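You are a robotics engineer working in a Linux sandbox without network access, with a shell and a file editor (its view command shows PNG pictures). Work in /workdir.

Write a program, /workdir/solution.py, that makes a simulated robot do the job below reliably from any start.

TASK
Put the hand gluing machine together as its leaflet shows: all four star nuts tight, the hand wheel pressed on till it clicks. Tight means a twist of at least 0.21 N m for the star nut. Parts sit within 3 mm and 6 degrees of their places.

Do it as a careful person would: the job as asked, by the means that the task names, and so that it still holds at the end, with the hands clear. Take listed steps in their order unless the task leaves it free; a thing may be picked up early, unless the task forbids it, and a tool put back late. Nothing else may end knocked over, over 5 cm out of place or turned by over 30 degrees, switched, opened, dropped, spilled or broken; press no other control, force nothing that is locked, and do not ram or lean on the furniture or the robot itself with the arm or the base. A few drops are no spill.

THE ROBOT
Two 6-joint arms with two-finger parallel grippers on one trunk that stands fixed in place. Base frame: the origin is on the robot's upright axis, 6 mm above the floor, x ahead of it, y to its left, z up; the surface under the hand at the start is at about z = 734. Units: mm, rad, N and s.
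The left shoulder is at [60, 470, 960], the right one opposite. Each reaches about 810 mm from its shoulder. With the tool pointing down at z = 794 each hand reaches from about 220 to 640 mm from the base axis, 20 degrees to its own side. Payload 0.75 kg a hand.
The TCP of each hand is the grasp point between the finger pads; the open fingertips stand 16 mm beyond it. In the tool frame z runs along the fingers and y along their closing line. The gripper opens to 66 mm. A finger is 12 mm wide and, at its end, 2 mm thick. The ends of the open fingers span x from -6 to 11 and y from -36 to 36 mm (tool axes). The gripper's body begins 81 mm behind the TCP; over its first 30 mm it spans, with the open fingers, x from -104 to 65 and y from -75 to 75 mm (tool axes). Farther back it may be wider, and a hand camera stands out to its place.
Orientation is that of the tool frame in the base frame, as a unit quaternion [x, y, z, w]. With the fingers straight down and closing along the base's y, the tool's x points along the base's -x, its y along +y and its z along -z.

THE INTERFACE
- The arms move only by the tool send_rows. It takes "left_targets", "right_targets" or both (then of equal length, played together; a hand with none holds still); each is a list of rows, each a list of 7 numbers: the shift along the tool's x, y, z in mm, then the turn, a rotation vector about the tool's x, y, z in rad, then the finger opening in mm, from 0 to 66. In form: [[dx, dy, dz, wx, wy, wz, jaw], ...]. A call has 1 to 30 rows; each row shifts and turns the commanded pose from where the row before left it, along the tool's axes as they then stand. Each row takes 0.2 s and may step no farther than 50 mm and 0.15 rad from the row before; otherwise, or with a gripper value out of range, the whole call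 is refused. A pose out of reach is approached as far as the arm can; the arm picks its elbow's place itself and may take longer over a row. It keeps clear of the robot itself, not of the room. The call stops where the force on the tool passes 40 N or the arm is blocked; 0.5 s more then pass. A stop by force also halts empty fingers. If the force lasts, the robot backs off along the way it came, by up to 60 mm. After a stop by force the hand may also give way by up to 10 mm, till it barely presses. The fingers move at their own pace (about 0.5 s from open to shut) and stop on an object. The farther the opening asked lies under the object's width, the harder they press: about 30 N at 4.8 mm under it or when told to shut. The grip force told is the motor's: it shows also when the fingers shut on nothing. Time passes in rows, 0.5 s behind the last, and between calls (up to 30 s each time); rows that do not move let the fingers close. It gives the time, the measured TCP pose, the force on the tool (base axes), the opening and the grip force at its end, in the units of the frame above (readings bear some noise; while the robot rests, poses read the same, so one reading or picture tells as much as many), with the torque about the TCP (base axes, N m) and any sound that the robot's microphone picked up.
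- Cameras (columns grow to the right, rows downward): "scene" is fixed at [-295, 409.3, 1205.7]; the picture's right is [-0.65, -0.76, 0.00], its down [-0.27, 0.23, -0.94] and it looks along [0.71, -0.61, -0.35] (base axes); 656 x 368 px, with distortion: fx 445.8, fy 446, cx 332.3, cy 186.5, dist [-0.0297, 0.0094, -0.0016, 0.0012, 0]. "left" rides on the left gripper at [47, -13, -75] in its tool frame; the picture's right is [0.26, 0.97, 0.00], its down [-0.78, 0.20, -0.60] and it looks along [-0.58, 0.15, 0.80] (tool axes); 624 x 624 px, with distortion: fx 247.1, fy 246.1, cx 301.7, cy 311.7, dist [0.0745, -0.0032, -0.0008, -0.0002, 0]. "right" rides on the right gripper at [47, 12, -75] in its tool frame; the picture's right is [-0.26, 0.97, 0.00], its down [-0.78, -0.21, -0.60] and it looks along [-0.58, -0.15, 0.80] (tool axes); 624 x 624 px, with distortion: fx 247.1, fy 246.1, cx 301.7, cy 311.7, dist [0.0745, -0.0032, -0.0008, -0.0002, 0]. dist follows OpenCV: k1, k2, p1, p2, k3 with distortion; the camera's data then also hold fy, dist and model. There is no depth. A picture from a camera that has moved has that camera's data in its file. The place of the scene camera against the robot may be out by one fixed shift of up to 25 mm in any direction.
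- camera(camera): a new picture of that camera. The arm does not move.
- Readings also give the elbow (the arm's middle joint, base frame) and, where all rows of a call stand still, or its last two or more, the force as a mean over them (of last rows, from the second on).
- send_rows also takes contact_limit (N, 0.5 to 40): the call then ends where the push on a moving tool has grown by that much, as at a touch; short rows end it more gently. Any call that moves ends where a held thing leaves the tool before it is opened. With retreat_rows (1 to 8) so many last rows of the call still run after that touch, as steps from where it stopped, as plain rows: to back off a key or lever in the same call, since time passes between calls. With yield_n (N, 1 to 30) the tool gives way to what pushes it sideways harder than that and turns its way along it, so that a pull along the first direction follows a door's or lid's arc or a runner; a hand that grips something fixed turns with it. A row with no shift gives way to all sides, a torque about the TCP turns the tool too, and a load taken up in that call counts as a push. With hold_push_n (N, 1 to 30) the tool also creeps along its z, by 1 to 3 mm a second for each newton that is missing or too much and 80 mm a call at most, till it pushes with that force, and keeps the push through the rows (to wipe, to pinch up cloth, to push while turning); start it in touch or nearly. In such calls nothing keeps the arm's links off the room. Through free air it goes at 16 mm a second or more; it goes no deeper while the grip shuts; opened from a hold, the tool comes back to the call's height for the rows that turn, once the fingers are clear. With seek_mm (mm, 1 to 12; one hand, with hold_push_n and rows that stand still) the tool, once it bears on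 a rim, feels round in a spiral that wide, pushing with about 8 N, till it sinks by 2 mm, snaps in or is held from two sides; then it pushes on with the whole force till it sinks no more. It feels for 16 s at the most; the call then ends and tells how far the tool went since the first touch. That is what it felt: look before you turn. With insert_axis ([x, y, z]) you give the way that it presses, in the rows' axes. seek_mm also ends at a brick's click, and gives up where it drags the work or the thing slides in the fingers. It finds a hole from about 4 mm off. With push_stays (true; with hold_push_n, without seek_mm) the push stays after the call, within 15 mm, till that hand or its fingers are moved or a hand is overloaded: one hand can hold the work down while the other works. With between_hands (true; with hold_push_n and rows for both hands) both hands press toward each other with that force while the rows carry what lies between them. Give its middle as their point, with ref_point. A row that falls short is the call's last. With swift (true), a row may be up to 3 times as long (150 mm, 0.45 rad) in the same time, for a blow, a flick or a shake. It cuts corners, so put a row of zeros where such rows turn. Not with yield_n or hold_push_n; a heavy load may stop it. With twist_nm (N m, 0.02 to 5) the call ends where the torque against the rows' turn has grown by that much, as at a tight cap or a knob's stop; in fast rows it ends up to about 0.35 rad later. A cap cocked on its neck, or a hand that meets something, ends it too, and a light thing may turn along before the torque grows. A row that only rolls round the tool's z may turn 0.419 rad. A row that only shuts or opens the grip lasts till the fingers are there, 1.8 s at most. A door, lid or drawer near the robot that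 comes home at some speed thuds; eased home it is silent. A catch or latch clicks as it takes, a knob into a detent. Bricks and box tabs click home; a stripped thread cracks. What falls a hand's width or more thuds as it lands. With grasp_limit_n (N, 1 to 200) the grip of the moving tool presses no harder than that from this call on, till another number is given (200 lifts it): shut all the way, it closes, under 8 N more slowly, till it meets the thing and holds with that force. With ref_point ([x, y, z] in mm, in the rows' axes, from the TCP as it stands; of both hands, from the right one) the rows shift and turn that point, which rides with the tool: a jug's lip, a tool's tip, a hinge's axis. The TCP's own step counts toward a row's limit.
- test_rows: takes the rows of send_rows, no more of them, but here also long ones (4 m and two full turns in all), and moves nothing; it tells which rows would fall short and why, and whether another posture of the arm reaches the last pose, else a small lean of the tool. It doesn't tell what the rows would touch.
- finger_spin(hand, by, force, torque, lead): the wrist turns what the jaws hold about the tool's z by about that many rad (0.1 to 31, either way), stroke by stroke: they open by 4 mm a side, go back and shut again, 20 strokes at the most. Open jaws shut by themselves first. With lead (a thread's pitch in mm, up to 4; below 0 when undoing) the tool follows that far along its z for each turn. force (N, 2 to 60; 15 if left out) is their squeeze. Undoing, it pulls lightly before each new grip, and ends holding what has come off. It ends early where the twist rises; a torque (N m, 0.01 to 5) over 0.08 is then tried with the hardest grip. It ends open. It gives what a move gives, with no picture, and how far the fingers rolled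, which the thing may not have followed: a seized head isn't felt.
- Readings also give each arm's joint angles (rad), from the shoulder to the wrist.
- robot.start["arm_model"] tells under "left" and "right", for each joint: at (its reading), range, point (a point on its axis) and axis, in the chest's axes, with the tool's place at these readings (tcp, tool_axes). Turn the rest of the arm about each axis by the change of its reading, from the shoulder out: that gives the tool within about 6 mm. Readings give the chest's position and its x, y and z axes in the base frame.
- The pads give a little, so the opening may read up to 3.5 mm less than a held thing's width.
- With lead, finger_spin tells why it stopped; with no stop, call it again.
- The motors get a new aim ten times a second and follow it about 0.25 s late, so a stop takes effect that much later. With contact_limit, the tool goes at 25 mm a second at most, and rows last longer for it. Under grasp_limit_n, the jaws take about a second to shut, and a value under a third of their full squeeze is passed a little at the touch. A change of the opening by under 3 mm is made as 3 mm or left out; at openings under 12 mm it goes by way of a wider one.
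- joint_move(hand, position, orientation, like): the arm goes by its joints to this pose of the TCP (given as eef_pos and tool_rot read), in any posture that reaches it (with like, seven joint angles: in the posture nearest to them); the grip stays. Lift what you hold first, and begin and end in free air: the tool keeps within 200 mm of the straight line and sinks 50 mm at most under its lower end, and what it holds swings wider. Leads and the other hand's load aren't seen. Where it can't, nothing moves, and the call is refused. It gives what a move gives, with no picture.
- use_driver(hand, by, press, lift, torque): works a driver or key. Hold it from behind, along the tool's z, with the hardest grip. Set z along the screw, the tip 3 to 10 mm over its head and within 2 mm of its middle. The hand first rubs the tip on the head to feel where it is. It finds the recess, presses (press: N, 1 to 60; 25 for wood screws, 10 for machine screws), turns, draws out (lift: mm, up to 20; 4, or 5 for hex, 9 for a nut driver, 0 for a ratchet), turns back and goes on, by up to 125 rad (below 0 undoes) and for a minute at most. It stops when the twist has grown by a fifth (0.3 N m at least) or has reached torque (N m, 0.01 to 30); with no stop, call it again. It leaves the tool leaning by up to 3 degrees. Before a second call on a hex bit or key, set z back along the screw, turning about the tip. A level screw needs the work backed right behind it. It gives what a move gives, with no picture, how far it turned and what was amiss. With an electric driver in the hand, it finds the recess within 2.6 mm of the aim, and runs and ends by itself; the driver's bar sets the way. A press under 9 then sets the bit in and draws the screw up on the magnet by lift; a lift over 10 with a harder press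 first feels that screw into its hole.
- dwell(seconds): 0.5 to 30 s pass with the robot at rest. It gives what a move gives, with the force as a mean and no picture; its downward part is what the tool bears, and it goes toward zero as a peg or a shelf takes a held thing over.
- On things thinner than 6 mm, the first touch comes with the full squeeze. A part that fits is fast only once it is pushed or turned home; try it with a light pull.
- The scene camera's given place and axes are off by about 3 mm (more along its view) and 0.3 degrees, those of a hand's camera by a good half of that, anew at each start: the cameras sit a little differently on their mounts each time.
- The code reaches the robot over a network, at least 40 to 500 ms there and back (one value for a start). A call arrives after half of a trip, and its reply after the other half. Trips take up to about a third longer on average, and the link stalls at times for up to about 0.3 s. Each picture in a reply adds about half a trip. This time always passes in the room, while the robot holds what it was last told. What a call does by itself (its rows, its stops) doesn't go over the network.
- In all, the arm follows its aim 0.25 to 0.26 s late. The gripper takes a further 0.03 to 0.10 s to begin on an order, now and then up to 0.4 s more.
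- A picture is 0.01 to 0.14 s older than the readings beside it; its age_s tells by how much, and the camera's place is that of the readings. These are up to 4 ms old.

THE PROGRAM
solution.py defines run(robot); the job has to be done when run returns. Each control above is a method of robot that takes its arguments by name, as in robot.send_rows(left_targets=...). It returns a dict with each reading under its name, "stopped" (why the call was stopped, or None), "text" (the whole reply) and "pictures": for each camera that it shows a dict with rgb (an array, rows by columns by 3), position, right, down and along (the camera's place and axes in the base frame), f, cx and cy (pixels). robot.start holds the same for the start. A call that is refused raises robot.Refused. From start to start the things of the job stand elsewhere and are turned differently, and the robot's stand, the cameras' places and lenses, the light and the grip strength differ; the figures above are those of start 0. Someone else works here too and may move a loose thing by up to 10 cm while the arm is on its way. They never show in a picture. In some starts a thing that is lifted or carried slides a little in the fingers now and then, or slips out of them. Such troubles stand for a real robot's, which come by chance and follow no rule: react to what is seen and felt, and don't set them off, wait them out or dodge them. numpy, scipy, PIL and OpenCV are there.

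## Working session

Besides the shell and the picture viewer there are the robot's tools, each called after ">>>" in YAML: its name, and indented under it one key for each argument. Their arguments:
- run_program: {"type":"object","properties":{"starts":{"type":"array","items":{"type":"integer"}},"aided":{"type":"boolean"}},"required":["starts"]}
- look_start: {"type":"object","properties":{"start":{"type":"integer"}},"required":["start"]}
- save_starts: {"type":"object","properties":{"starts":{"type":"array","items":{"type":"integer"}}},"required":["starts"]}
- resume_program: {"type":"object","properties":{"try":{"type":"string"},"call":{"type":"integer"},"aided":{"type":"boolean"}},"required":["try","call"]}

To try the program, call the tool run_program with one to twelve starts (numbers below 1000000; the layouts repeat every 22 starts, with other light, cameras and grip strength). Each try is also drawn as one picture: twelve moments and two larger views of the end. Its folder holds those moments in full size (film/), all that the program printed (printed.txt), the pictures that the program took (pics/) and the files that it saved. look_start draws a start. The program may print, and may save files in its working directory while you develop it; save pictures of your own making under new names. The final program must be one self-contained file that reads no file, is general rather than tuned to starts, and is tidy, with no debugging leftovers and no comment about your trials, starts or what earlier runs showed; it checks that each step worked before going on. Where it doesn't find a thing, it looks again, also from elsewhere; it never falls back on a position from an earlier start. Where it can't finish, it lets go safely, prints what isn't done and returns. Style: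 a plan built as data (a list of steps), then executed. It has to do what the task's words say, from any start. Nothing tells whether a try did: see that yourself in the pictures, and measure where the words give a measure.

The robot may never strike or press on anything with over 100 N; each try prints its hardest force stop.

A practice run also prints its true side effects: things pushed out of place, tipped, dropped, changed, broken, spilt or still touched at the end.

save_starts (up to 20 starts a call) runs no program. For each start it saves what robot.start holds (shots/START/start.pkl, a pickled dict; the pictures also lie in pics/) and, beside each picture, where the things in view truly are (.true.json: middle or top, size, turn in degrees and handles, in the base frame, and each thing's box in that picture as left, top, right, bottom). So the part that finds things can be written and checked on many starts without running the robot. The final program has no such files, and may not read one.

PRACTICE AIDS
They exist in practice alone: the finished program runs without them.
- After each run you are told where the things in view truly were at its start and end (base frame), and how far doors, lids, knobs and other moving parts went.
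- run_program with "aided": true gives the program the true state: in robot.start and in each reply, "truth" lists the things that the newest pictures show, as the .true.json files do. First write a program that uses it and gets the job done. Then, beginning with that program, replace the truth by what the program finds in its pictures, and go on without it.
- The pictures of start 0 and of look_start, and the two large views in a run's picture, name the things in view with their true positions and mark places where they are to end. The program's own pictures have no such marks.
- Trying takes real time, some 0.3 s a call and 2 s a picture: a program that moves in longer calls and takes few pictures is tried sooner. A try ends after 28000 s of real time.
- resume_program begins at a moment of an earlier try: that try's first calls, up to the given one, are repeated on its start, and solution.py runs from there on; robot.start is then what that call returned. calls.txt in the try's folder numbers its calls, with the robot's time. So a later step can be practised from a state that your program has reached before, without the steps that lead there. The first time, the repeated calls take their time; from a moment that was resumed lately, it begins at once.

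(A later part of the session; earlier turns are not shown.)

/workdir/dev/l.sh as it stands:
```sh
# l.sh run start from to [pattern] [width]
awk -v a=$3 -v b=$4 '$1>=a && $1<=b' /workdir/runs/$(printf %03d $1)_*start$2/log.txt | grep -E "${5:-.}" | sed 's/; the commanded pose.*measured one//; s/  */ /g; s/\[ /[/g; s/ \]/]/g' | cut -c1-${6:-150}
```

```bash
cd /workdir/dev; bash l.sh 35 48 130 480 "MOVE|SEAT|TROUBLE|SEARCH|gripped|in hand|STOP" 190 | sed 's/the commanded pose is now the measured one//; s/the right arm was stopped.*//'; echo;  bash l.sh 35 106 160 260 "MOVE|SEAT|TROUBLE|SEARCH|gripped|in hand" 130; echo; bash l.sh 35 217 120 200 "MOVE|SEAT|TROUBLE|SEARCH|gripped|in hand" 130
```

```text
 132 in hand [0. -0. -0.1 0.1 -0. 0.1] 0.80 
 157 SEAT bearing block [-0.1 -0.2 0.2 -0.9 -0.1 0.4] 0.80
 157 MOVE trough between its locators right cost 3.3 drop 0 [28.5 -20.4 39.2 -15.7 -15.7 -89.] t 294.0
 165 gripped 2.5 2.6 [0.7 -0. 0.4 -0. -0. -0.2]
 167 in hand [0. 0.2 0.3 0.6 -0.4 0.1] 0.71 
 168 STOP stopped in row 1 (right hand): the held thing left the tool [1.9, -2.3, 0.5] 0.0 [236.2 -727. 812.6]
 168 TROUBLE 
 186 SEARCH trough [206.6 -708.1 756.7] [217.1 -716. 754.8] [0. 0. 10.] 0.69 0.53
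 186 MOVE trough between its locators right cost 4.9 drop 0 [28.5 -20.4 39.2 -15.7 -15.7 -89.] t 348.3
 194 gripped 2.5 2.6 [0.4 0.1 0.9 -0.4 0.3 -0.5]
 196 in hand [0.2 0.2 -0.2 0.3 0.2 0.2] 0.72 
 200 in hand [-1.3 0.2 3.5 -1.1 -3.6 0.2] 0.85 WIDE 0.77
 200 TROUBLE the trough has slid too far in the fingers
 203 in hand [-0.3 0. -0.1 -0. -0.5 -0.] 0.89 
 206 in hand [0.7 -0.1 -0.1 -0.1 0.3 0.1] 0.82 
 213 MOVE trough between its locators right cost 5.9 drop 0 [28.5 -20.4 39.2 -15.7 -15.7 -89.] t 397.6
 220 gripped 2.5 2.6 [0.3 -0.4 0.3 0.1 -0.1 0.1]
 222 in hand [-0.8 0.3 -0.1 -1.1 -1.4 0.4] 0.83 
 225 in hand [-0.4 0.2 -1.9 0.4 0.4 -0.] 0.87 
 229 in hand [5.3 -0.3 -11.7 -0.1 23. -0.5] 0.84 WIDE 0.18
 229 TROUBLE the trough has slid too far in the fingers
 231 STOP stopped in row 12 (right hand): the arm was blocked (hand on something outside) [-1.7, -0.2, -0.3] 2.5 [349.7 -686.4 802.7]
 231 TROUBLE 
 234 in hand [-1. -0.1 -13.6 10.2 20.8 -8.8] 0.76 WIDE 0.33
 239 in hand [-0.3 -0.1 0.5 0.5 0.1 -0.4] 0.66 WIDE 0.58
 248 TROUBLE the trough is not where it was
 264 SEARCH trough [260.4 -845.1 756.7] [278.2 -844. 770.3] [-0. 2.3 9.7] 0.75 0.55
 264 MOVE trough None right cost 4.5 drop 0 [0. 6.2 37.8 -15.7 15.7 89.] t 485.8
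 272 gripped 59.4 59.6 [-0.6 0.5 0.7 0. -0.1 -0.]
 274 in hand [-0.2 -0.3 -0.9 0.5 -0.6 -0.3] 0.75 
 277 in hand [-0.1 0.1 -0.7 0.3 1.3 0.8] 0.75 
 284 MOVE trough None right cost 4.2 drop 0 [0. -6.2 37.8 15.7 15.7 -89.] t 516.8
 293 gripped 59.4 59.6 [0.6 -0.3 0.4 0. 0.4 0.1]
 295 in hand [-0.2 -0. -1.2 0.5 0.6 0.3] 0.74 
 298 in hand [0. -0.1 0. 0.2 0.2 0.] 0.75 
 304 MOVE trough None right cost 4.2 drop 0 [0. -6.2 37.8 15.7 15.7 -89.] t 540.5
 315 gripped 59.4 59.6 [0.4 0.3 0.7 0.1 0.8 0.2]
 317 in hand [0.3 0.1 -1.5 0.3 0.1 0.1] 0.74 
 320 in hand [-0. 0. -0.1 0.3 -0.3 0.1] 0.79 
 326 MOVE trough None right cost 4.2 drop 0 [0. 6.2 37.8 -15.7 15.7 89.] t 568.7
 336 gripped 59.4 59.6 [-0.2 0.5 0.4 0.1 0.1 -0.3]
 338 in hand [0.4 0.3 -1.2 0.1 1. 0.2] 0.77 
 341 in hand [0.5 -0.4 -0.2 0.5 -0.8 0.3] 0.72 
 347 MOVE trough None right cost 4.2 drop 0 [0. -6.2 37.8 15.7 15.7 -89.] t 597.1
 356 gripped 59.4 59.6 [-0.1 0.8 0.2 0.2 0.4 -0.1]
 358 in hand [0.7 -0.2 -0.9 0.2 -1.5 -0.2] 0.75 
 361 in hand [0. 0.1 0.1 -0.4 0.2 -0.] 0.72 
 367 MOVE trough None right cost 4.2 drop 0 [0. -6.2 37.8 15.7 15.7 -89.] t 619.7
 377 gripped 59.4 59.6 [-0.3 0.1 -0.7 0.4 0.4 -0.1]
 379 in hand [0.9 -0. -0.7 -0.3 -1.5 -0.5] 0.73 
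 382 in hand [-0.6 -0.2 0. 0.3 0. 0.] 0.75 
 389 MOVE trough None right cost 4.2 drop 0 [0. 6.2 37.8 -15.7 15.7 89.] t 644.5
 399 gripped 59.4 59.6 [-0.7 -0.3 -0.2 0.6 0.4 -0.3]
 401 in hand [-0.3 0.4 -1.4 -0.2 0.8 0.3] 0.76 
 404 in hand [0.5 0.1 3.5 -0.2 -1. -0.1] 0.74 
 410 MOVE trough None right cost 4.2 drop 0 [0. -6.2 37.8 15.7 15.7 -89.] t 668.2
 419 gripped 59.4 59.6 [-0.5 -0.1 0.9 0. 0. -0.2]
 421 in hand [0.8 -0.2 -0.5 0.2 -1.5 -0.2] 0.74 
 424 in hand [0. -0. -0. 0.1 -0. 0.] 0.74 
 430 MOVE trough None right cost 4.2 drop 0 [0. -6.2 37.8 15.7 15.7 -89.] t 690.8
 439 gripped 59.4 59.6 [0.2 0.4 -0. -0.5 -0.2 0.1]
 441 in hand [0.7 -0.4 -1.1 0.6 -1.6 -0.5] 0.73 
 444 in hand [-0.2 0.7 -0.1 -0.3 0.3 0.6] 0.78 
 451 MOVE trough None right cost 4.2 drop 0 [0. -6.2 37.8 15.7 15.7 -89.] t 716.1
 460 gripped 59.4 59.6 [0.1 -0.3 -0. 0. 0.2 -0.1]
 462 in hand [1.2 0.4 -1.3 0.1 -0.8 0.1] 0.77 
 465 in hand [0.3 -0.6 0.1 -0.1 -0.1 -0.7] 0.70 
 472 MOVE trough None right cost 4.2 drop 0 [0. -6.2 37.8 15.7 15.7 -89.] t 741.4
 479 gripped 59.4 59.6 [-0.1 0.5 -0.3 0.1 0.2 0.]

 161 MOVE trough between its locators left cost 3.8 drop 0 [28.5 20.4 39.2 15.7 -15.7 89.] t 235.5
 171 gripped 2.4 2.6 [0.9 -0.1 -1.1 0. -0.4 0.1]
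 173 in hand [-0.2 0.6 0.6 -0.6 -0.6 0.4] 0.79 
 174 TROUBLE the left arm was stopped: stopped in row 4 (left hand): the held thing left the tool
 191 SEARCH trough [276. 44.8 751.6] [283.2 63.6 749.5] [-0.1 0. 10.] 0.66 0.51
 191 MOVE trough between its locators left cost 5.2 drop 0 [28.5 20.4 39.2 15.7 -15.7 89.] t 351.4
 199 gripped 2.4 2.6 [0.2 0.6 0.8 0.2 0. -0.]
 201 in hand [-0.1 0.6 -0.3 -0.6 0.4 0.5] 0.79 
 204 in hand [-1.3 -0.1 3.5 1.5 -4.5 -0.5] 0.83 
 204 TROUBLE the trough has slid too far in the fingers
 207 in hand [0.1 -0. -0. 0. 0.1 -0.1] 0.82 
 210 in hand [-0. 0. 0.1 -0.1 -0. 0.] 0.84 
 218 MOVE trough between its locators right cost 3.3 drop 0 [28.5 -20.4 39.2 -15.7 -15.7 -89.] t 295.2
 229 gripped 2.4 2.6 [-1.4 0.2 0.1 -0. 0.3 -0.1]
 231 in hand [0.5 0.1 0.1 0.9 0.4 0.2] 0.79 
 234 in hand [-0.3 0.1 0. 0.1 -0.5 -0.] 0.86 
 238 in hand [0.1 -0. -0. -0.1 0.3 -0.] 0.80 
 253 SEAT trough [0.4 -0.8 0.4 -0.6 -0.6 -0.1] 0.85
 253 MOVE steel roller None right cost 6.6 drop 0 [0. 27.3 -5.6 -110.4 -110.4 -29.6] t 452.3

 121 gripped 2.4 2.6 [-0.5 0.5 0.1 0.2 0.1 -0.]
 123 in hand [-0.2 -0.2 0.6 -0.6 -0.6 0.1] 0.89 
 126 in hand [0. 0.1 -0.3 -0.2 0.2 0.1] 0.88 
 130 in hand [0.3 -0.1 0. -0.1 0.4 0.2] 0.82 
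 142 SEAT trough [-0.5 -1.5 -0.3 -0.3 0.8 0.1] 0.82
 146 TROUBLE there is no free way for the arm
 148 MOVE trough between its locators right cost 3.6 drop 0 [28.5 19.5 41.5 15.7 -15.7 89.] t 305.7
 156 gripped 2.4 2.6 [-0. -0.2 -1.1 -0.2 0. 0.3]
 158 in hand [0.4 0. 0.2 -0.2 0.7 0.4] 0.83 
 161 in hand [0.2 0.3 0.5 -0.6 -0.1 0.1] 0.83 
 165 in hand [-0.1 0.1 0.1 -0.4 -0.1 0.3] 0.84 
 180 SEAT trough [0.2 -0. 0.8 0.8 -2.1 0.2] 0.80
 180 MOVE steel roller in the lower blocks right cost 4.5 drop 0 [0. 3.5 13. 0. 0. 90.] t 357.2
 187 gripped 39.4 40 [0.2 -0.7 -0. 0.1 0.2 -0.1]
 189 in hand [-0. -0.1 0.1 0. -0.2 0.] 0.78 
 193 in hand [-0.3 0. -0.3 0.1 0.1 0.1] 0.80 
 197 in hand [0. -0.1 0.3 0.1 -0.1 -0.1] 0.84 
```

```bash
cd /workdir; wc -l src/*.py; cat src/i_job.py
```

```text
   246 src/a_base.py
   242 src/b_geom.py
   159 src/c_arm.py
    74 src/d_calib.py
   169 src/e_models.py
   339 src/f_find.py
   462 src/g_plan.py
   348 src/h_work.py
   296 src/i_job.py
  2335 total
from h_work import *
# ---------------------------------------------------------------- the job

SURVEY = {  # places of the hand, with yaw, pitch and roll in degrees
    "left": [(300, 150, 1030, 135, -45, -15), (450, 250, 1030, 165, -30, 0), (450, 250, 1030, 180, -30, 15),
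             (400, 50, 980, -165, -45, -15), (350, 200, 980, -90, -15, 15), (450, -50, 980, -75, 30, 15),
             (400, -50, 980, 105, -30, 0), (300, 200, 980, 0, -15, -30), (450, 300, 1030, 15, 0, -30)],
    "right": [(450, -400, 980, -75, -15, 30), (450, -250, 980, -105, -45, 0), (450, -100, 980, -75, 30, 15),
              (450, -500, 1000, 180, -30, -15), (400, -650, 980, -165, -45, 15), (350, -500, 1030, -135, -45, 15),
              (300, -650, 980, -150, -45, -15), (350, -600, 980, 15, -30, 0), (250, -650, 1030, -15, 30, 30),
              (400, -650, 980, 105, -15, -30), (450, -150, 980, 120, -15, 0), (400, 0, 980, -150, -45, -15),
              (250, -200, 1030, -165, -45, 15), (300, -300, 980, 135, -30, -30), (300, -500, 980, 90, -45, 0)],
}


class Job:
    """Chooses and makes the moves that the steps need, with whichever arm is better placed."""

    def __init__(self, robot):
        self.workers = {worker.chain: worker for worker in (Worker(robot, name) for name in SURVEY)}
        self.rng = np.random.default_rng(0)
        self.mishaps = Trouble, ValueError, robot.Refused
        self.bench = None
        self.steps = list(PLAN)     # those still to be done
        self.worker = None          # the arm that moved last
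        self.failed = []            # the moves of this step that went wrong

    def survey(self, outward):
        """Pictures of the whole bench from high above it, by one arm after the other."""
        def go(worker, posture, rest):
            worker.follow(worker.paced(np.linspace(worker.goal, posture, 12), 38), rest=rest)

        pictures = []
        for worker, other in itertools.permutations(self.workers.values()):
            go(other, other.nominal.inverse(parked(other.chain))[0], 0)
            aside = outward * np.sign(worker.chain.shoulder[1]) * Y
            for view in np.array(SURVEY[worker.name]):
                posture, room = worker.nominal.inverse(pose(view[:3] + aside, pointing_down(*view[3:] * DEG)))
                if room > -0.05:
                    go(worker, posture, 3)
                    pictures.append(worker.picture())
        return pictures

    def prepare(self):
        """Calibrates the arms and finds the machine and its parts, looking again where too little was seen."""
        pictures = self.survey(0)
        try:
            bench = Bench(list(self.workers), pictures)
        except self.mishaps:
            pictures += self.survey(150)
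            bench = Bench(list(self.workers), pictures)
        for worker in self.workers.values():
            self.bench = worker.bench = bench
            worker.read(worker.reply)
        for spot in bench.spots:
            if sum(norm(picture.eye - spot) < 440 for picture in best_views(pictures, spot, [])) < 3:
                pictures += self.look_at(spot, 4)
        bench.take_stock(pictures)

    def call(self, chain):
        """The arm that is to work next, once the other one is out of its way."""
        for other in self.workers.values():
            if other.chain is not chain and norm(difference(other.tool, parked(other.chain))[:3]) > 30:
                self.worker = other
                other.travel(parked(other.chain))
        self.worker = self.workers[chain]
        return self.worker

    def look_at(self, point, count, but=None):
        """So many pictures of a point from different sides, by the arm that is better placed."""
        _, chain, tools = min((viewpoints(self.bench, chain, point, count, self.rng, but) for chain in self.workers),
                              key=operator.itemgetter(0))
        worker, pictures = self.call(chain), []
        for tool in tools:
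            worker.travel(tool)
            if worker.opening < OPEN:
                worker.open(OPEN)
            pictures.append(worker.picture())
        return pictures

    def search(self, thing):
        """Looks for a part round where it was last seen, then all over the bench, and once more closely at what it finds."""
        bench, proof = self.bench, max(thing.kind.proof, 0.48)
        spots = grid((300, -600), (600, 301), 225.0, bench.table + 20).reshape(-1, 3)
        last = thing.middle - max(bench.terrain().rise(thing.middle[None], 13)[0] - 20, 0) * Z
        for spot in [last, *sorted(spots, key=lambda spot: norm(spot - last))]:
            place, score = bench.find_again(thing, self.look_at(spot, 5), spot, self.rng)
            found = Thing(thing.kind, place)
            log("SEARCH", thing.kind.name, spot, found.middle, place[2, :3] * 10, "%.2f %.2f" % (score, bench.ev))  #DEV
            if score > proof - 0.1 and (score < proof + 0.12 or norm(found.middle - spot) > 110):
                found.pose, score = bench.find_again(found, self.look_at(found.middle, 4), found.middle, self.rng)
                log("SEARCH2", found.middle, found.pose[2, :3] * 10, "%.2f %.2f" % (score, bench.ev))  #DEV
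            if score > proof:
                thing.pose = found.pose
                return thing
        raise Trouble(f"the {thing.kind.name} was not found")

    def needs(self, thing):
        """For each arm, the costs of fitting a part in the next step that takes its kind."""
        step = next(step for step in self.steps if step.kind is thing.kind)
        return {chain: seat_costs(chain, self.bench, thing, step) for chain in self.workers}

    def wary(self, ways):
        """Makes those ways of taking hold of a part cost more that are like one that has failed."""
        for picks, move in itertools.product(ways, self.failed):
            if move.chain is picks.chain and move.thing is picks.thing:
                picks.costs += 1.5 * likeness(move.thing.kind.turns[:, None] @ picks.grasps.tools, move.grasp.tools).max(0)
        return ways

    def picks(self, thing):
        return self.wary(picks_of(self.workers, self.bench.terrain(thing), thing))

    def staged(self, ways, avoid=None):
        needs = {chain: costs.min((0, 1)) for chain, costs in self.needs(ways[0].thing).items()}
        return staging(self.bench, ways, needs, self.rng, avoid)

    def clearing(self, tool, width, thing):
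        """The best move that takes a loose part other than this one from where the hand is to be."""
        hand = hand_shape(min(width + PICK_SPARE, OPEN))
        others = [other for other in self.bench.loose() if other is not thing
                  and hand.distance(apply(inv(tool) @ other.pose, other.kind.shape.cloud)).min() < 4]
        return min((self.staged(self.picks(other), tool[:3, 3]) for other in others), key=COST, default=NO_MOVE)

    def fetching(self, ways):
        """The best move that brings a part to a handier place, or first takes a neighbour out of its way."""
        thing, cost = ways[0].thing, min(map(COST, ways))
        if cost > AWKWARD:
            best = min(picks_of(self.workers, self.bench.bare_terrain(PLAN[:-len(self.steps)]), thing), key=COST)
            if best.cost + 3 < cost:
                origin, grasp = np.unravel_index(best.costs.argmin(), best.costs.shape)
                move = self.clearing(best.origins[origin] @ best.grasps.tools[grasp], best.grasps.widths[grasp], thing)
                if move.cost < cost + 8:
                    return move
        return self.staged(ways)

    def shut_in(self):
        """The loose parts that would be much harder to get at when their turn has come."""
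        def cost(steps):
            return min(map(COST, picks_of(self.workers, self.bench.bare_terrain(steps), thing)))

        for thing in self.bench.loose():
            later = cost(PLAN[:max(n for n, step in enumerate(PLAN) if step.kind is thing.kind)])
            if later > AWKWARD and later > cost(PLAN[:-len(self.steps)]) + 1:
                yield thing

    def choose(self, step):
        """The best next move for a step: one that fits its part, or one that prepares for that."""
        bench = self.bench
        for thing in self.shut_in() if step.shuts_in else ():
            if np.isfinite((move := self.fetching(self.picks(thing))).cost):
                return move
        things = list(filter(bench.on_machine, bench.loose(step.kind))) or bench.loose(step.kind)
        ways = sorted((self.picks(thing) for thing in things), key=lambda ways: min(map(COST, ways)))
        seats = self.needs(ways[0][0].thing)
        targets = np.array([bench.seat(step) @ step.kind.turns] * len(step.drops))
        move, drop = min((picks.best_move(seats[picks.chain], targets) for picks in itertools.chain(*ways)
                          if not picks.grasps.rough), key=lambda pair: pair[0].cost)
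        move.drop, move.step = step.drops[drop], step
        detour = 2 if step.kind.rolls < 3 else 6
        least = min(map(COST, ways[0])) + min(costs.min() for costs in seats.values())
        if move.cost >= min(least + detour + 1, 2 * AWKWARD):
            other = self.fetching(ways[0])
            if other.cost + detour < move.cost:
                return other
        return move

    def put_away(self, worker):
        """Sets down what an arm holds, as it holds it."""
        thing = worker.load
        thing.pose = worker.tool @ worker.held
        picks = Picks(worker.chain, thing, worker.hold(), thing.pose[None], np.zeros((1, 1)))
        move = self.staged([picks])
        worker.set_down(feasible(move if np.isfinite(move.cost) else unloading(self.bench, picks, self.rng)))

    def make(self, move):
        """Picks a part up and puts it where the move says."""
        worker = self.call(move.chain)
        log("MOVE", move.thing.kind.name, move.step and move.step.where, worker.name, "cost %.1f" % move.cost, "drop", move.drop, "rough" * move.grasp.rough, mm(difference(move.grasp.tools, pose(turn=pointing_down(0)))), "t", worker.reply["t"])  #DEV
        self.failed.append(move)
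        worker.pick(move)
        if move.grasp.rough or not worker.can_place(move):
            self.put_away(worker)
        elif move.step:
            worker.put_in(move)
        else:
            worker.set_down(move)
        self.failed.pop()

    def check_seat(self, thing, step, home):
        """Makes sure by pictures, if need be from several sides, that a part sits in its seat."""
        bench, kind, expected, pictures = self.bench, thing.kind, thing.pose, []
        slack = np.array([3, 3, 5, 0.05, 0.05 if kind.rolls < 20 else 1e-4, 0.05])
        spins = [pose(turn=n * np.pi / 3 / len(kind.turns) * np.array(step.way)) for n in range(6 if step.drive else 1)]
        shifts = np.arange(0, step.entry + 8, 4) - bench.misfit(thing, step)[:3] @ step.way
        for look in (lambda: [self.worker.picture()], lambda: self.look_at(apply(expected, kind.shape.middle), 3, thing)):
            for picture in look():
                picture.place(bench.frame @ inv(self.worker.sighted_frame(picture, bench.frame, step.seat)))
                pictures.append(picture)
            guesses = [shifted(expected, shift * bench.way(step)) @ spin
                       for shift in (shifts if len(pictures) > 1 or step.drive else [0]) for spin in spins]
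            thing.pose, score = best_fit(kind.shape, guesses, pictures, slack, expected, bench.screens(thing))
            log("   SEAT", kind.name, mm(bench.misfit(thing, step)), "%.2f" % score)  #DEV
            show("seat", pictures[-1], [(kind.shape, thing.pose)], score)  #DEV
            if score > kind.proof and bench.sits(thing, step, home):
                return
        if score > kind.proof:
            raise Trouble(f"the {kind.name} does not sit right")
        thing.pose = expected
        raise bench.lose(thing, "is not in its seat")

    def drive_home(self, thing, step):
        """Screws or presses a part home that has been put in the mouth of its seat."""
        picks = min(self.wary([drives(chain, self.bench, thing, step) for chain in self.workers]), key=COST)
        seat, grasp = np.unravel_index(picks.costs.argmin(), picks.costs.shape)
        seat, height = picks.origins[seat], self.bench.misfit(thing, step)[:3] @ step.way
        move = Move(picks.cost, picks.chain, thing, picks.grasps[grasp], shifted(seat, height * self.bench.way(step)), seat, height, step)
        log("DRIVE", thing.kind.name, self.workers[move.chain].name, "cost %.1f" % move.cost, "drop %.1f" % move.drop, mm(difference(move.grasp.tools, pose(turn=pointing_down(0)))))  #DEV
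        self.failed.append(feasible(move))
        getattr(self.call(move.chain), step.drive)(move)

    def progress(self, step):
        """Does the next thing that a step needs; returns whether the step is done."""
        bench = self.bench
        if not bench.loose(step.kind):
            bench.things.append(self.search(Thing(step.kind, bench.frame)))
        snap(step)  #DEV
        for thing in bench.loose(step.kind):
            if bench.sits(thing, step, home=False):
                self.check_seat(thing, step, home=thing.clicked)
                if step.drive and not thing.clicked:
                    self.drive_home(thing, step)
                    self.check_seat(thing, step, home=True)
                thing.pose, thing.fitted = bench.seat(step), True
                return True
        self.make(feasible(self.choose(step)))
        return False

    def recover(self):
        """Gets back to empty hands and known parts."""
        self.worker.back_off()
        if self.worker.load:
            self.worker.measure_load(self.worker.picture(), ASKEW)
            self.put_away(self.worker)
        while self.bench.missing:
            self.bench.things.append(self.search(self.bench.missing[0]))
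            self.bench.missing.pop(0)

    def carry_out(self, step):
        """Makes moves till the step's part sits in its seat."""
        self.failed, troubles, troubled = [], 0, False
        for _ in range(40):
            try:
                if troubled:
                    self.recover()
                    troubled = False
                if self.progress(step):
                    return
            except self.mishaps as trouble:
                print(f"{step.kind.name} {step.where}: {trouble}")
                log("TROUBLE", trouble); isinstance(trouble, Trouble) or __import__("traceback").print_exc()  #DEV
                troubles, troubled = troubles + 1, True
                if troubles > 9:
                    break
        raise Trouble("too many tries")

    def clear_away(self):
        """Lets go of anything that is still held, and takes both hands away from the work."""
        for worker in sorted(self.workers.values(), key=lambda worker: worker is not self.worker):
            for attempt in range(4):
                with contextlib.suppress(*self.mishaps):
                    if attempt or (self.steps and worker is self.worker):
                        worker.back_off()
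                    if worker.load:
                        self.put_away(worker)
                    worker.travel(parked(worker.chain))
                    break


def run(robot):
    job = Job(robot)
    HOOK[0] = job  #DEV
    try:
        job.prepare()
        while job.steps:
            job.carry_out(job.steps[0])
            job.steps.pop(0)
    except job.mishaps as trouble:
        print("Stopping:", trouble)
    if job.bench:
        job.clear_away()
    for step in job.steps:
        print(f"Not done: {step.kind.name} {step.where}")
    if not job.steps:
        print("The machine is put together.")
HOOK = [None, None]  #DEV
def snap(step): HOOK[1] and HOOK[1](step)  #DEV
```

```bash
cd /workdir; cat src/g_plan.py
```

```text
from f_find import *
# ---------------------------------------------------------------- room for the hand

def surface(solids, step):
    """Points along the edges and over the faces of solids."""
    shape = Shape(solids, step=0.7 * step)
    shares = np.array([(i, j, 24 - i - j) for i in range(25) for j in range(25 - i)]) / 24
    faces = np.vstack([shares @ solid[corners] for solid in solids for corners in ConvexHull(solid).simplices])
    points = np.vstack([shape.corners, shape.edges[:, 0], thinned(faces, step)])
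    return points[shape.distance(points) > -1]


FINGER_POINTS = surface(finger_solids(0)[:1], 8)
BODY_POINTS = np.vstack([surface(BODY, 16), [point for point in surface(BODY, 7) if point[2] > -112]])
LINK_POINTS = {4: thinned(surface(FOREARM, 24), 14), 5: thinned(surface(WRIST, 14), 9)}
HAND_CORNERS = hand_shape(40).corners


def hand_points(opening):
    return np.vstack([*mirrored(FINGER_POINTS + opening / 2 * Y, "y"), BODY_POINTS])


def grounded(tools, table):
    """For each pose of the tool, whether the hand comes too near the bench."""
    heights = tools[:, 2, :3] @ HAND_CORNERS.T + tools[:, 2, 3:] - table
    return (heights < np.clip(-0.15 * HAND_CORNERS[:, 2], 1.4, 12)).any(1)


def folded(chain, q):
    """For each posture, whether the hand comes too near its own forearm."""
    elbow, wrist, tools = chain.links(q)
    forearm = np.einsum("ni,nij->nj", unit(elbow - wrist), tools[:, :3, :3])
    spokes = HAND_CORNERS + chain.hand * Z
    return ((spokes ** 2).sum(1) - np.maximum(forearm @ spokes.T, 0) ** 2 < 48 ** 2).any(1)


def barred(chain, q, opening):
    """For each posture, a cost for the risk that the robot, by its own reckoning, keeps the hand off its platform or an arm's foot."""
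    tools, costs = chain.forward(q - chain.offset), np.zeros(len(q))
    near = tools[:, 0, 3] < 330
    x, y, z = (tools[near, :3, :3] @ hand_shape(round(opening)).cloud.T + tools[near, :3, 3:]).transpose(1, 0, 2)
    in_platform = np.min([172 - x, 606 - abs(y), 831 - z], axis=0)
    in_foot = np.minimum(106 - np.hypot(x - chain.shoulder[0], abs(y) - abs(chain.shoulder[1])), 900 - z)
    costs[near] = 0.1 * (np.maximum(in_platform, in_foot) + chain.berth).max(1, initial=0) ** 2
    return costs


class Terrain:
    """The heights of all that stands round the machine, swollen by each of several margins."""

    MARGINS = (1, 2, 3, 5, 8, 13, 20)
    SIZE, UNIT = np.array([1000, 1600]), 1.25

    def __init__(self, frame, obstacles):
        self.table, self.corner = frame[2, 3], np.array([0, round(frame[1, 3]) - 750])
        heights = np.zeros(self.SIZE, np.uint8)
        for shape, place in obstacles:
            planes = shape.faces @ inv(place)
            for solid, faces in zip(shape.solids, np.split(planes, shape.first[1:])):
                self.draw(heights, apply(place, solid), faces)
        self.maps = []
        for growth in np.diff((0, *self.MARGINS)):
            disc = norm(grid((-growth, -growth), (growth + 1, growth + 1), 1, 0)) < growth + 0.3
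            heights = cv2.dilate(heights, disc.astype(np.uint8))
            heights = cv2.add(heights, (heights > 0) * np.uint8(round(growth / self.UNIT)))
            self.maps.append(heights)

    def draw(self, heights, corners, faces):
        low, high = (np.clip(edge[:2] - self.corner, 0, self.SIZE).astype(int) for edge in (corners.min(0), corners.max(0) + 1))
        under = faces[:, 2] < -0.01
        cells = grid(low + self.corner, high + self.corner, 1.0, self.table)
        tops = -(cells @ faces[:, :3].T + faces[:, 3]) / np.where(under, faces[:, 2], np.maximum(faces[:, 2], 1e-3))
        top = tops[..., ~under].min(-1)
        top = np.clip(top / self.UNIT + 0.5, 0, 255) * (top >= tops[..., under].max(-1))
        patch = heights[low[0]:high[0], low[1]:high[1]]
        np.maximum(patch, top.astype(np.uint8), out=patch)

    def rise(self, points, margin):
        """How far each of the points lies over everything, swollen by one of the margins."""
        x, y = np.clip(points[:, :2] - self.corner, 0, self.SIZE - 1).astype(int).T
        return points[:, 2] - self.table - self.maps[self.MARGINS.index(margin)][x, y] * self.UNIT

    def clearance(self, poses, points):
        """For each pose of a body of points, the widest margin that it keeps; 0 where it keeps none."""
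        result = np.zeros(len(poses))
        points = np.vstack([points.T, np.ones(len(points))]).astype(np.float32)
        poses = shifted(poses, -np.r_[self.corner - 0.5, self.table])[:, :3].astype(np.float32)
        for first in range(0, len(poses), 100):
            x, y, z = (poses[first:first + 100] @ points).transpose(1, 0, 2)
            cell = np.clip(x, 0, self.SIZE[0] - 1).astype(np.int32) * int(self.SIZE[1]) + np.clip(y, 0, self.SIZE[1] - 1).astype(np.int32)
            which = np.broadcast_to(np.arange(len(z))[:, None], z.shape)
            kept, z = result[first:first + 100], np.maximum(z / self.UNIT, 0)
            kept[:] = self.MARGINS[-1]
            for heights, narrower in zip(self.maps[::-1], (0, *self.MARGINS)[-2::-1]):
                hit = z < heights.take(cell)
                z, cell, which = z[hit], cell[hit], which[hit]
                kept[which] = narrower
        return result

    def arm_clearance(self, chain, q, points, sag=0):
        """The same for postures of an arm, with its forearm and the points that ride on its tool."""
        room = self.clearance(shifted(chain.forward(q), -sag * Z), points)
        for joints, link in LINK_POINTS.items():
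            free = room > 0
            if free.any():
                places = chain.forward(np.where(np.arange(6) < joints, q[free], -chain.offset))
                room[free] = np.minimum(room[free], (kept := self.clearance(places, link)) * (kept >= 5))
        return room


# ---------------------------------------------------------------- choosing grasps

PICK_SPARE, RELEASE_SPARE = 11, 8   # how much wider than a part the fingers open, at the least
TURNING_OPENING = 42                # how far they open to turn back round a nut


@dataclass
class Grasps:
    tools: np.ndarray   # the tool's poses in the part's axes
    widths: np.ndarray
    handicaps: np.ndarray
    rough: bool = False  # the part will shift and turn as the fingers shut

    def __getitem__(self, chosen):
        return Grasps(self.tools[chosen], self.widths[chosen], self.handicaps[chosen], self.rough)


@functools.cache
def square_grasps(kind):
    """All the ways of pinching a part squarely in which the hand touches it nowhere else."""
    found = []
    for (point, line, width, handicap), side in itertools.product(kind.pinches, (1, -1)):
        hand = hand_shape(width + 2)
        for angle, depth in itertools.product(range(0, 360, 3 if kind is COMB else 10), (8.5, 11, 13)):
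            ahead = rot(angle * DEG * line) @ unit(line[2] * line - Z)
            tool = pose(point, np.column_stack([np.cross(side * line, ahead), side * line, ahead]))
            tool = tool @ pose((0 if kind is NUT else -3.5, 0, -depth))
            if hand.distance(apply(inv(tool), kind.shape.cloud)).min() > 0 and kind.shape.distance(apply(tool, hand.corners)).min() > 0.5:
                found.append((tool, width, handicap + 0.05 * (depth - 8.5) ** 2))
    return Grasps(*map(np.array, zip(*found)))


@functools.cache
def turning_grasps(kind):
    """The numbers of some square grasps with which a part can be turned from one way of lying to another."""
    grasps = square_grasps(kind)
    uses = sum(np.any([~grounded(rest @ turn @ grasps.tools, 0) for turn in kind.turns], axis=0) for rest in kind.rests)
    return spread(np.where(uses > 1, grasps.handicaps - uses, np.inf), grasps.tools, 60)


def rough_grasps(thing, terrain):
    """Pinches of a small part that lean, lie askew or begin off its middle: good enough for fetching it."""
    kind, flat = thing.kind, thing.kind is BAR
    cloud = apply(thing.pose, thinned(surface(kind.shape.solids, 3), 3)).astype(np.float32)
    lines = np.array([(thing.pose @ turn)[:3, :3] @ pinch[1] for turn in kind.turns for pinch in kind.pinches])
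    angles = (range(0, 360, 6), [0], range(-63, 64, 3)) if flat else (range(0, 360, 10), range(-18, 19, 9), range(-63, 64, 7))
    yaw, lean, tilt = DEG * np.array(list(itertools.product(*angles))).T
    tools = np.tile(np.eye(4), (len(yaw), 1, 1))
    tools[:, :3, :3] = axes = rot(np.outer(yaw, Z)) @ rot(np.outer(lean, X)) @ rot(np.outer(tilt, Y)) @ pointing_down(0)
    askew = np.arccos(np.minimum(abs(axes[..., 1] @ lines.T).max(1), 1))
    overhang = 4 * np.cos(tilt) + 5 * abs(np.sin(tilt))
    slides = {0: True}
    for shift in (-10, 10, -20, 20):
        tools[:, :3, 3] = shift * axes[..., 1] * [1, 1, 0] + 2 * Z
        slides[shift] = terrain.clearance(np.eye(4) + np.triu(tools, 1) * [0, 0, 0, 1], thinned(cloud, 8)) > 0
    found = []
    for along, depth in itertools.product((0, -25, 25), (6.5, 8)) if flat else itertools.product([0], (5, 7, 10, 17)):
        point = np.r_[apply(thing.pose, kind.shape.middle + along * X)[:2], cloud[:, 2].max() - depth] + np.outer(overhang, Z)
        x, y, z = np.moveaxis((cloud - point[:, None].astype(np.float32)) @ axes.astype(np.float32), -1, 0)
        by_fingers, by_pads = (z < 5) & (abs(x) < 9 - z / 3), (abs(z + 4) < 7) & (abs(x) < 5)
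        low, high = y.min(1, where=by_fingers, initial=99), y.max(1, where=by_fingers, initial=-99)
        pinched = y.max(1, where=by_pads, initial=-99) - y.min(1, where=by_pads, initial=99)
        for shift, free in slides.items():
            tools[:, :3, 3] = point - axes @ [4, 0, 12] + axes[..., 1] * ((low + high) / 2 + shift)[:, None]
            widths = 3 * np.ceil((high - low + 2 * abs(shift)) / 3)
            good = free & (pinched > np.maximum(high - low - (16 if flat else 7), 5)) & (widths <= OPEN - 6)
            handicaps = 3 + 5 * askew + 6 * abs(lean) + 0.12 * abs(shift) + 0.03 * abs(along) + 18 / depth
            found.append((inv(thing.pose) @ tools[good], widths[good], handicaps[good]))
    return Grasps(*map(np.concatenate, zip(*found)), rough=True)


def ease(chain, tools, table):
    """Postures for tool poses, and a cost for how awkward each is; infinite where it is out of reach."""
    q, room = chain.inverse(tools)
    cost = 3 * (1 + tools[:, 2, 2]) + 5 * np.maximum(0.25 - room, 0) + 8 * np.maximum(0.8 - q[:, 2], 0)
    cost[room < 0] = np.inf
    if (near := room >= 0).any():
        cost[near] += np.where(grounded(tools[near], table) | folded(chain, q[near]), np.inf, 0)
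    return q, cost


def holds(chain, terrain, places, grasps, spare=PICK_SPARE, lift=45 * Z, weight=0):
    """The cost of holding a part, for each of an array of its poses and each of the grasps.

    There must be room for fingers `spare` wider than the part, reach to shift it by `lift`, and strength for its weight.
    """
    costs = np.full((*places.shape[:-2], len(grasps.tools)), np.inf)
    steep = places[..., 2, :3] @ grasps.tools[:, :3, 2].T < -0.3
    if steep.any():
        *place, grasp = np.nonzero(steep)
        tools, widths = places[tuple(place)] @ grasps.tools[grasp], grasps.widths[grasp]
        _, first, same = np.unique((tools[:, :3].reshape(-1, 12) @ np.sqrt(np.arange(101, 113)) + widths).round(6), True, True)
        tools, widths = tools[first], widths[first]
        q, cost = ease(chain, tools, terrain.table)
        lifted, strain = ease(chain, shifted(tools, lift), terrain.table)
        cost = np.where(abs(lifted - q).max(1) < 1.2, 0.7 * cost + 0.3 * strain, np.inf)
        if weight:
            cost += 20 * np.maximum(chain.moment(q, weight) - chain.strength, 0) ** 2
        openings = np.minimum(widths + spare, OPEN)
        cost[grounded(tools, terrain.table + abs(tools[:, 2, 1:2]) * (openings[:, None] - 40) / 2)] = np.inf
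        for opening in np.unique(openings[np.isfinite(cost)]):
            chosen = np.isfinite(cost) & (openings == opening)
            room = terrain.arm_clearance(chain, q[chosen], hand_points(opening))
            cost[chosen] += np.where(room > 0, 12 / (room + 1e-9) ** 1.5, np.inf)
            chosen &= np.isfinite(cost)
            if chosen.any():
                cost[chosen] += barred(chain, q[chosen], opening)
        costs[steep] = cost[same]
    return costs


# ---------------------------------------------------------------- choosing moves

@dataclass
class Move:
    """How one arm takes a part from where it is to where it lets it go."""

    cost: float
    chain: Chain = None
    thing: Thing = None
    grasp: Grasps = None
    origin: np.ndarray = None
    target: np.ndarray = None
    drop: float = 0     # how far short of the target the hand lets go
    step: Step = None   # the step that it serves; none if it only sets the part down

    @property
    def mouth(self):
        """How far from the target the part has to be lined up."""
        return max(self.step.entry, self.drop - 3.5)


@dataclass
class Picks:
    """The costs at which one arm can pick a part up, for each of its poses `origins` and each of the grasps."""

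    chain: Chain
    thing: Thing
    grasps: Grasps
    origins: np.ndarray
    costs: np.ndarray

    @property
    def cost(self):
        return self.costs.min()

    def best_move(self, puts, targets, among=slice(None)):
        """The cheapest move and the number of its target, from the costs of putting the part down with some grasps."""
        costs = self.costs[:, among]
        total = costs.min(0) + puts
        target, turn, grasp = np.unravel_index(total.argmin(), total.shape)
        return Move(total.min(), self.chain, self.thing, self.grasps[among][grasp],
                    self.origins[costs[:, grasp].argmin()], targets[target, turn]), target


COST = operator.attrgetter("cost")
NO_MOVE = Move(np.inf)
AWKWARD = 7     # a cost from which on other ways are looked for


def picks_of(chains, terrain, thing):
    """The ways in which the arms can pick a part up: squarely, and also roughly where that is awkward."""
    def costed(grasps, origins):
        return [Picks(chain, thing, grasps, origins, grasps.handicaps + holds(chain, terrain, origins, grasps, weight=thing.kind.weight))
                for chain in chains]

    found = costed(square_grasps(thing.kind), thing.pose @ thing.kind.turns)
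    if min(map(COST, found)) > AWKWARD and thing.kind.shape.radius < 50:
        found += costed(rough_grasps(thing, terrain), thing.pose[None])
    return found


def seat_costs(chain, bench, thing, step):
    """The cost of putting a part in, for each of the step's drops, each turn and each square grasp.

    A part that comes in from aside may lean till it is nearly there; any other has to come in straight.
    """
    seats, way, terrain = bench.seat(step) @ step.kind.turns, bench.way(step), bench.terrain(thing)
    return np.array([holds(chain, terrain, shifted(seats, drop * way), square_grasps(step.kind), RELEASE_SPARE,
                           max((step.entry + 5 if step.aside else step.start) - drop, 2) * way)
                     + 1.5 * (drop - step.drops[0]) / step.drops[-1] + 0.6 * max(drop + 4 - step.entry, 0) for drop in step.drops])


def drives(chain, bench, thing, step):
    """The ways in which an arm can turn a nut on its stud, or set its fingertips against the wheel on its shaft."""
    seat, terrain = bench.seat(step), bench.terrain(thing)
    if step.drive == "screw":
        seats, grasps = pose(seat[:3, 3], heading(thing.pose[:3, 0]) * Z) @ NUT.turns, square_grasps(NUT)
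        costs = holds(chain, terrain, shifted(seats, 2 * Z), grasps, TURNING_OPENING - grasps.widths[0])
        stroke = np.cumprod([np.roll(costs, n, axis=0) < costs + 4 for n in range(1, 7)], axis=0).sum(0)
        over_bar = np.array([apply(tool, FINGER_POINTS)[:, 2].min() for tool in grasps.tools])
        costs += np.array([np.inf, 7, 3, 1.5, 1, 0.5, 0])[stroke] + abs(over_bar - 5)
    else:
        tilts, sides = np.array(list(itertools.product(range(30, 81, 5), (90, -90)))).T
        tools = np.array([pose(-7 * Y, rot(tilt * DEG * X) @ pointing_down(side * DEG)) @ pose((-4.5, 0, -19))
                          for tilt, side in zip(tilts, sides)])
        seats, grasps = seat[None], Grasps(tools, np.full(len(tools), 18.0), abs(tilts - 55) / 10)
        costs = holds(chain, terrain, seats, grasps, 0, 25 * (bench.way(step) + Z)) + grasps.handicaps
    return Picks(chain, thing, grasps, seats, costs)


def likeness(tools, tool):
    """From 0 to 1: how nearly each of the tool poses is turned like the one."""
    return np.exp(-2 * ((tools - tool)[..., :3, :3] ** 2).sum((-1, -2)))


def spread(costs, tools, count):
    """The numbers of so many cheap grasps that differ from each other."""
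    costs, chosen = costs.copy(), []
    while len(chosen) < count and np.isfinite(costs.min()):
        chosen.append(costs.argmin())
        costs += 1.5 * likeness(tools, tools[chosen[-1]])
        costs[chosen[-1]] = np.inf
    return np.array(chosen, int)


def free_spots(bench, thing, rests, count, rng):
    """Poses on free ground among the parts, at which the part could be set down as in one of `rests`."""
    shape, hull = thing.kind.shape, ConvexHull(bench.ground).equations
    spots = grid(*bench.area, 12.0, bench.table).reshape(-1, 3)
    spots = spots[(spots[:, :2] @ hull[:, :2].T + hull[:, 2]).max(1) < 15]
    rests = [shifted(rest, -apply(rest, shape.middle) * [1, 1, 0]) for rest in rests]
    places = np.array([pose(spot, rng.uniform(0, 2 * np.pi) * Z) @ rng.choice(rests) for spot in rng.choice(spots, 12 * count)])
    return places[bench.terrain(thing).clearance(places, thinned(shape.cloud, 10)) >= 13][:count]


def staging(bench, ways, needs, rng, avoid=None):
    """The best move that sets a part down where it can be taken again with a grasp that its seat needs.

    `ways` are the part's picks, and `needs` holds for each arm the cost of each square grasp at the seat.
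    For a toppled part this may be the first of several moves that turn it upright.
    """
    thing = ways[0].thing
    kind, grasps, terrain = thing.kind, square_grasps(thing.kind), bench.terrain(thing)
    toppled = kind.uprightness(thing.pose) < 0.8
    count = (1 + toppled) * 1200 // (2 + max(kind.folds, kind.rolls))
    places = free_spots(bench, thing, kind.rests if toppled else kind.rests[:1], count, rng)
    if avoid is not None:
        places = places[norm(places[:, :3, 3] - avoid) > 150]
    if not len(places):
        return NO_MOVE
    targets = places[:, None] @ kind.turns
    takes, values = [], []
    for chain, need in needs.items():
        need = need + grasps.handicaps
        among = spread(np.where(grounded(grasps.tools, kind.shape.low[2]), np.inf, need), grasps.tools, 12)
        among = np.union1d(among, turning_grasps(kind)) if toppled else among
        takes.append(holds(chain, terrain, targets, grasps[among], PICK_SPARE + 4, weight=kind.weight).min(1))
        values.append(need[among])
    takes, values = np.hstack(takes), np.concatenate(values)
    after = np.array([80 - 20 * kind.uprightness(place) for place in places])
    for _ in range(1 + 3 * toppled):
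        after = np.minimum(after, (takes + values).min(1, initial=np.inf))
        values = np.minimum(values, (takes + after[:, None]).min(0) + 4)
    order = np.argsort(after)[:len(places) // (1 if toppled else 2) + 1]
    moves = [NO_MOVE]
    for picks in ways:
        among = spread(picks.costs.min(0), picks.grasps.tools, 40 if toppled else 16)
        if len(among):
            puts = holds(picks.chain, terrain, targets[order], picks.grasps[among], PICK_SPARE + 4)
            moves.append(picks.best_move(puts + after[order, None, None], targets[order], among)[0])
    return min(moves, key=COST)


def unloading(bench, picks, rng):
    """The best move that lowers a held part to the bench with the fingers straight down, however it will then lie."""
    rest = pose(turn=pointing_down(0)) @ inv(picks.grasps.tools[0])
    rest = shifted(rest, max(18, -apply(rest, picks.thing.kind.shape.corners)[:, 2].min()) * Z)
    targets = free_spots(bench, picks.thing, [rest], 300, rng)[:, None]
    return picks.best_move(holds(picks.chain, bench.terrain(), targets, picks.grasps), targets)[0] if len(targets) else NO_MOVE


def feasible(move):
    if not np.isfinite(move.cost):
        raise Trouble("no way was found to move the part")
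    return move


# ---------------------------------------------------------------- finding a way through the air

def raised(chain, q, height, leaning=False):
    """A posture like q with the hand so much higher.

    Where the arm would not reach, the wrist is drawn in, and the fingers with it unless the hand is leaning.
    """
    _, wrist, tool = chain.links(q)
    reach = wrist - chain.foot[:3, 3]
    longest = max(norm(reach), 0.98 * (chain.upper + chain.fore))
    draw = min(np.sqrt(max(longest ** 2 - (reach[2] + height) ** 2, 1)) / norm(reach[:2]) - 1, 0) * reach * [1, 1, 0]
    if leaning:
        tool[:3, :3] = swing(tool[:3, 2], unit(tool[:3, 2] - draw / chain.hand / max(tool[2, 2] ** 2, 0.5))) @ tool[:3, :3]
    tool[:3, 3] = wrist + draw + height * Z + chain.hand * tool[:3, 2]
    high = chain.inverse(tool)[0]
    high[4] = min(high[4], max(q[4], 1.9))
    return np.clip(q + wrap(high - q), chain.range[:, 0] + 0.03, chain.range[:, 1] - 0.03)


def route(chain, terrain, start, goal, points):
    """Two chains of postures from start to goal: one up and across over everything, and one down."""
    def sampled(a, b):
        return np.linspace(a, b, int(norm((b - a) * [50, 50, 40, 20, 20, 10])) + 2)

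    def margin(q, sag=0):
        return (terrain.arm_clearance(chain, q, points, sag) * ~folded(chain, q)).min()

    def flying(q):
        tools = chain.forward(q)
        return (tools[:, 2, :3] @ points.T + tools[:, 2, 3:]).min() > terrain.table + 58 and margin(q, 10)

    def ladder(q):
        rungs, least = [q], min(margin(q[None]), 1)
        for height in (20, 25, 30, 30, 35, 40, 45, 50):
            options = [raised(chain, rungs[-1], height, leaning) for leaning in (False, True)]
            higher, room = max(((option, margin(sampled(rungs[-1], option)[1:])) for option in options), key=SCORE)
            if room < least:
                break
            rungs.append(higher)
        return [(rungs[:n + 1], flying(rung[None])) for n, rung in enumerate(rungs)]

    pairs = sorted(itertools.product(ladder(start), ladder(goal)), key=lambda pair: len(pair[0][0]) + len(pair[1][0]))
    middle = chain.inverse(parked(chain))[0]
    for wanted, detour in itertools.product((20, 8), (False, True)):
        for (up, first), (down, last) in pairs:
            via = [np.where([0, 1, 1, 1, 1, 0], middle, (up[-1] + down[-1]) / 2)] * detour
            legs = itertools.pairwise([up[-1], *via, down[-1]])
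            if min(first, last) >= wanted and all(flying(sampled(a, b)) >= wanted for a, b in legs):
                return up + via + down[-1:], down[::-1]
    raise Trouble("there is no free way for the arm")


def viewpoints(bench, chain, point, count, rng, but=None):
    """Tool poses in free air from which an arm's camera sees a point from different sides, with their cost."""
    axes = np.array([pointing_down(*angles) for angles in rng.uniform(-1, 1, (1500, 3)) * [np.pi, 0.9, 0.9]])
    eyes = point - rng.uniform(170, 380, (len(axes), 1)) * (axes @ unit(chain.camera[:3, 2] + 0.6 * Z))
    tools = np.array([pose(eye - turn @ chain.camera[:3, 3], turn) for eye, turn in zip(eyes, axes)])
    q, cost = ease(chain, tools, bench.table + 65)
    for shape, place in bench.screens(but):
        cost += 30 * shape.hides(apply(inv(place), point), apply(inv(place), eyes))
    fine = np.isfinite(cost)
    if fine.any():
        fine[fine] = bench.terrain().arm_clearance(chain, q[fine], hand_points(OPEN), 10) >= 20
    cost, chosen, total = np.where(fine, 0.3 * cost + norm(eyes - point) / 60, np.inf), [], 20 * count
    while len(chosen) < count and np.isfinite(cost.min()):
        chosen.append(cost.argmin())
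        total += min(cost.min() - 20, 0)
        cost += 6 * np.exp(-4 * norm(unit(eyes - point) - unit(eyes[chosen[-1]] - point)) ** 2)
    return total, chain, tools[sorted(chosen, key=lambda n: q[n, 5])]


def parked(chain):
    return pose((330, chain.shoulder[1], 1050), pointing_down(0))
import f_find; f_find.Terrain = Terrain  #DEV
```

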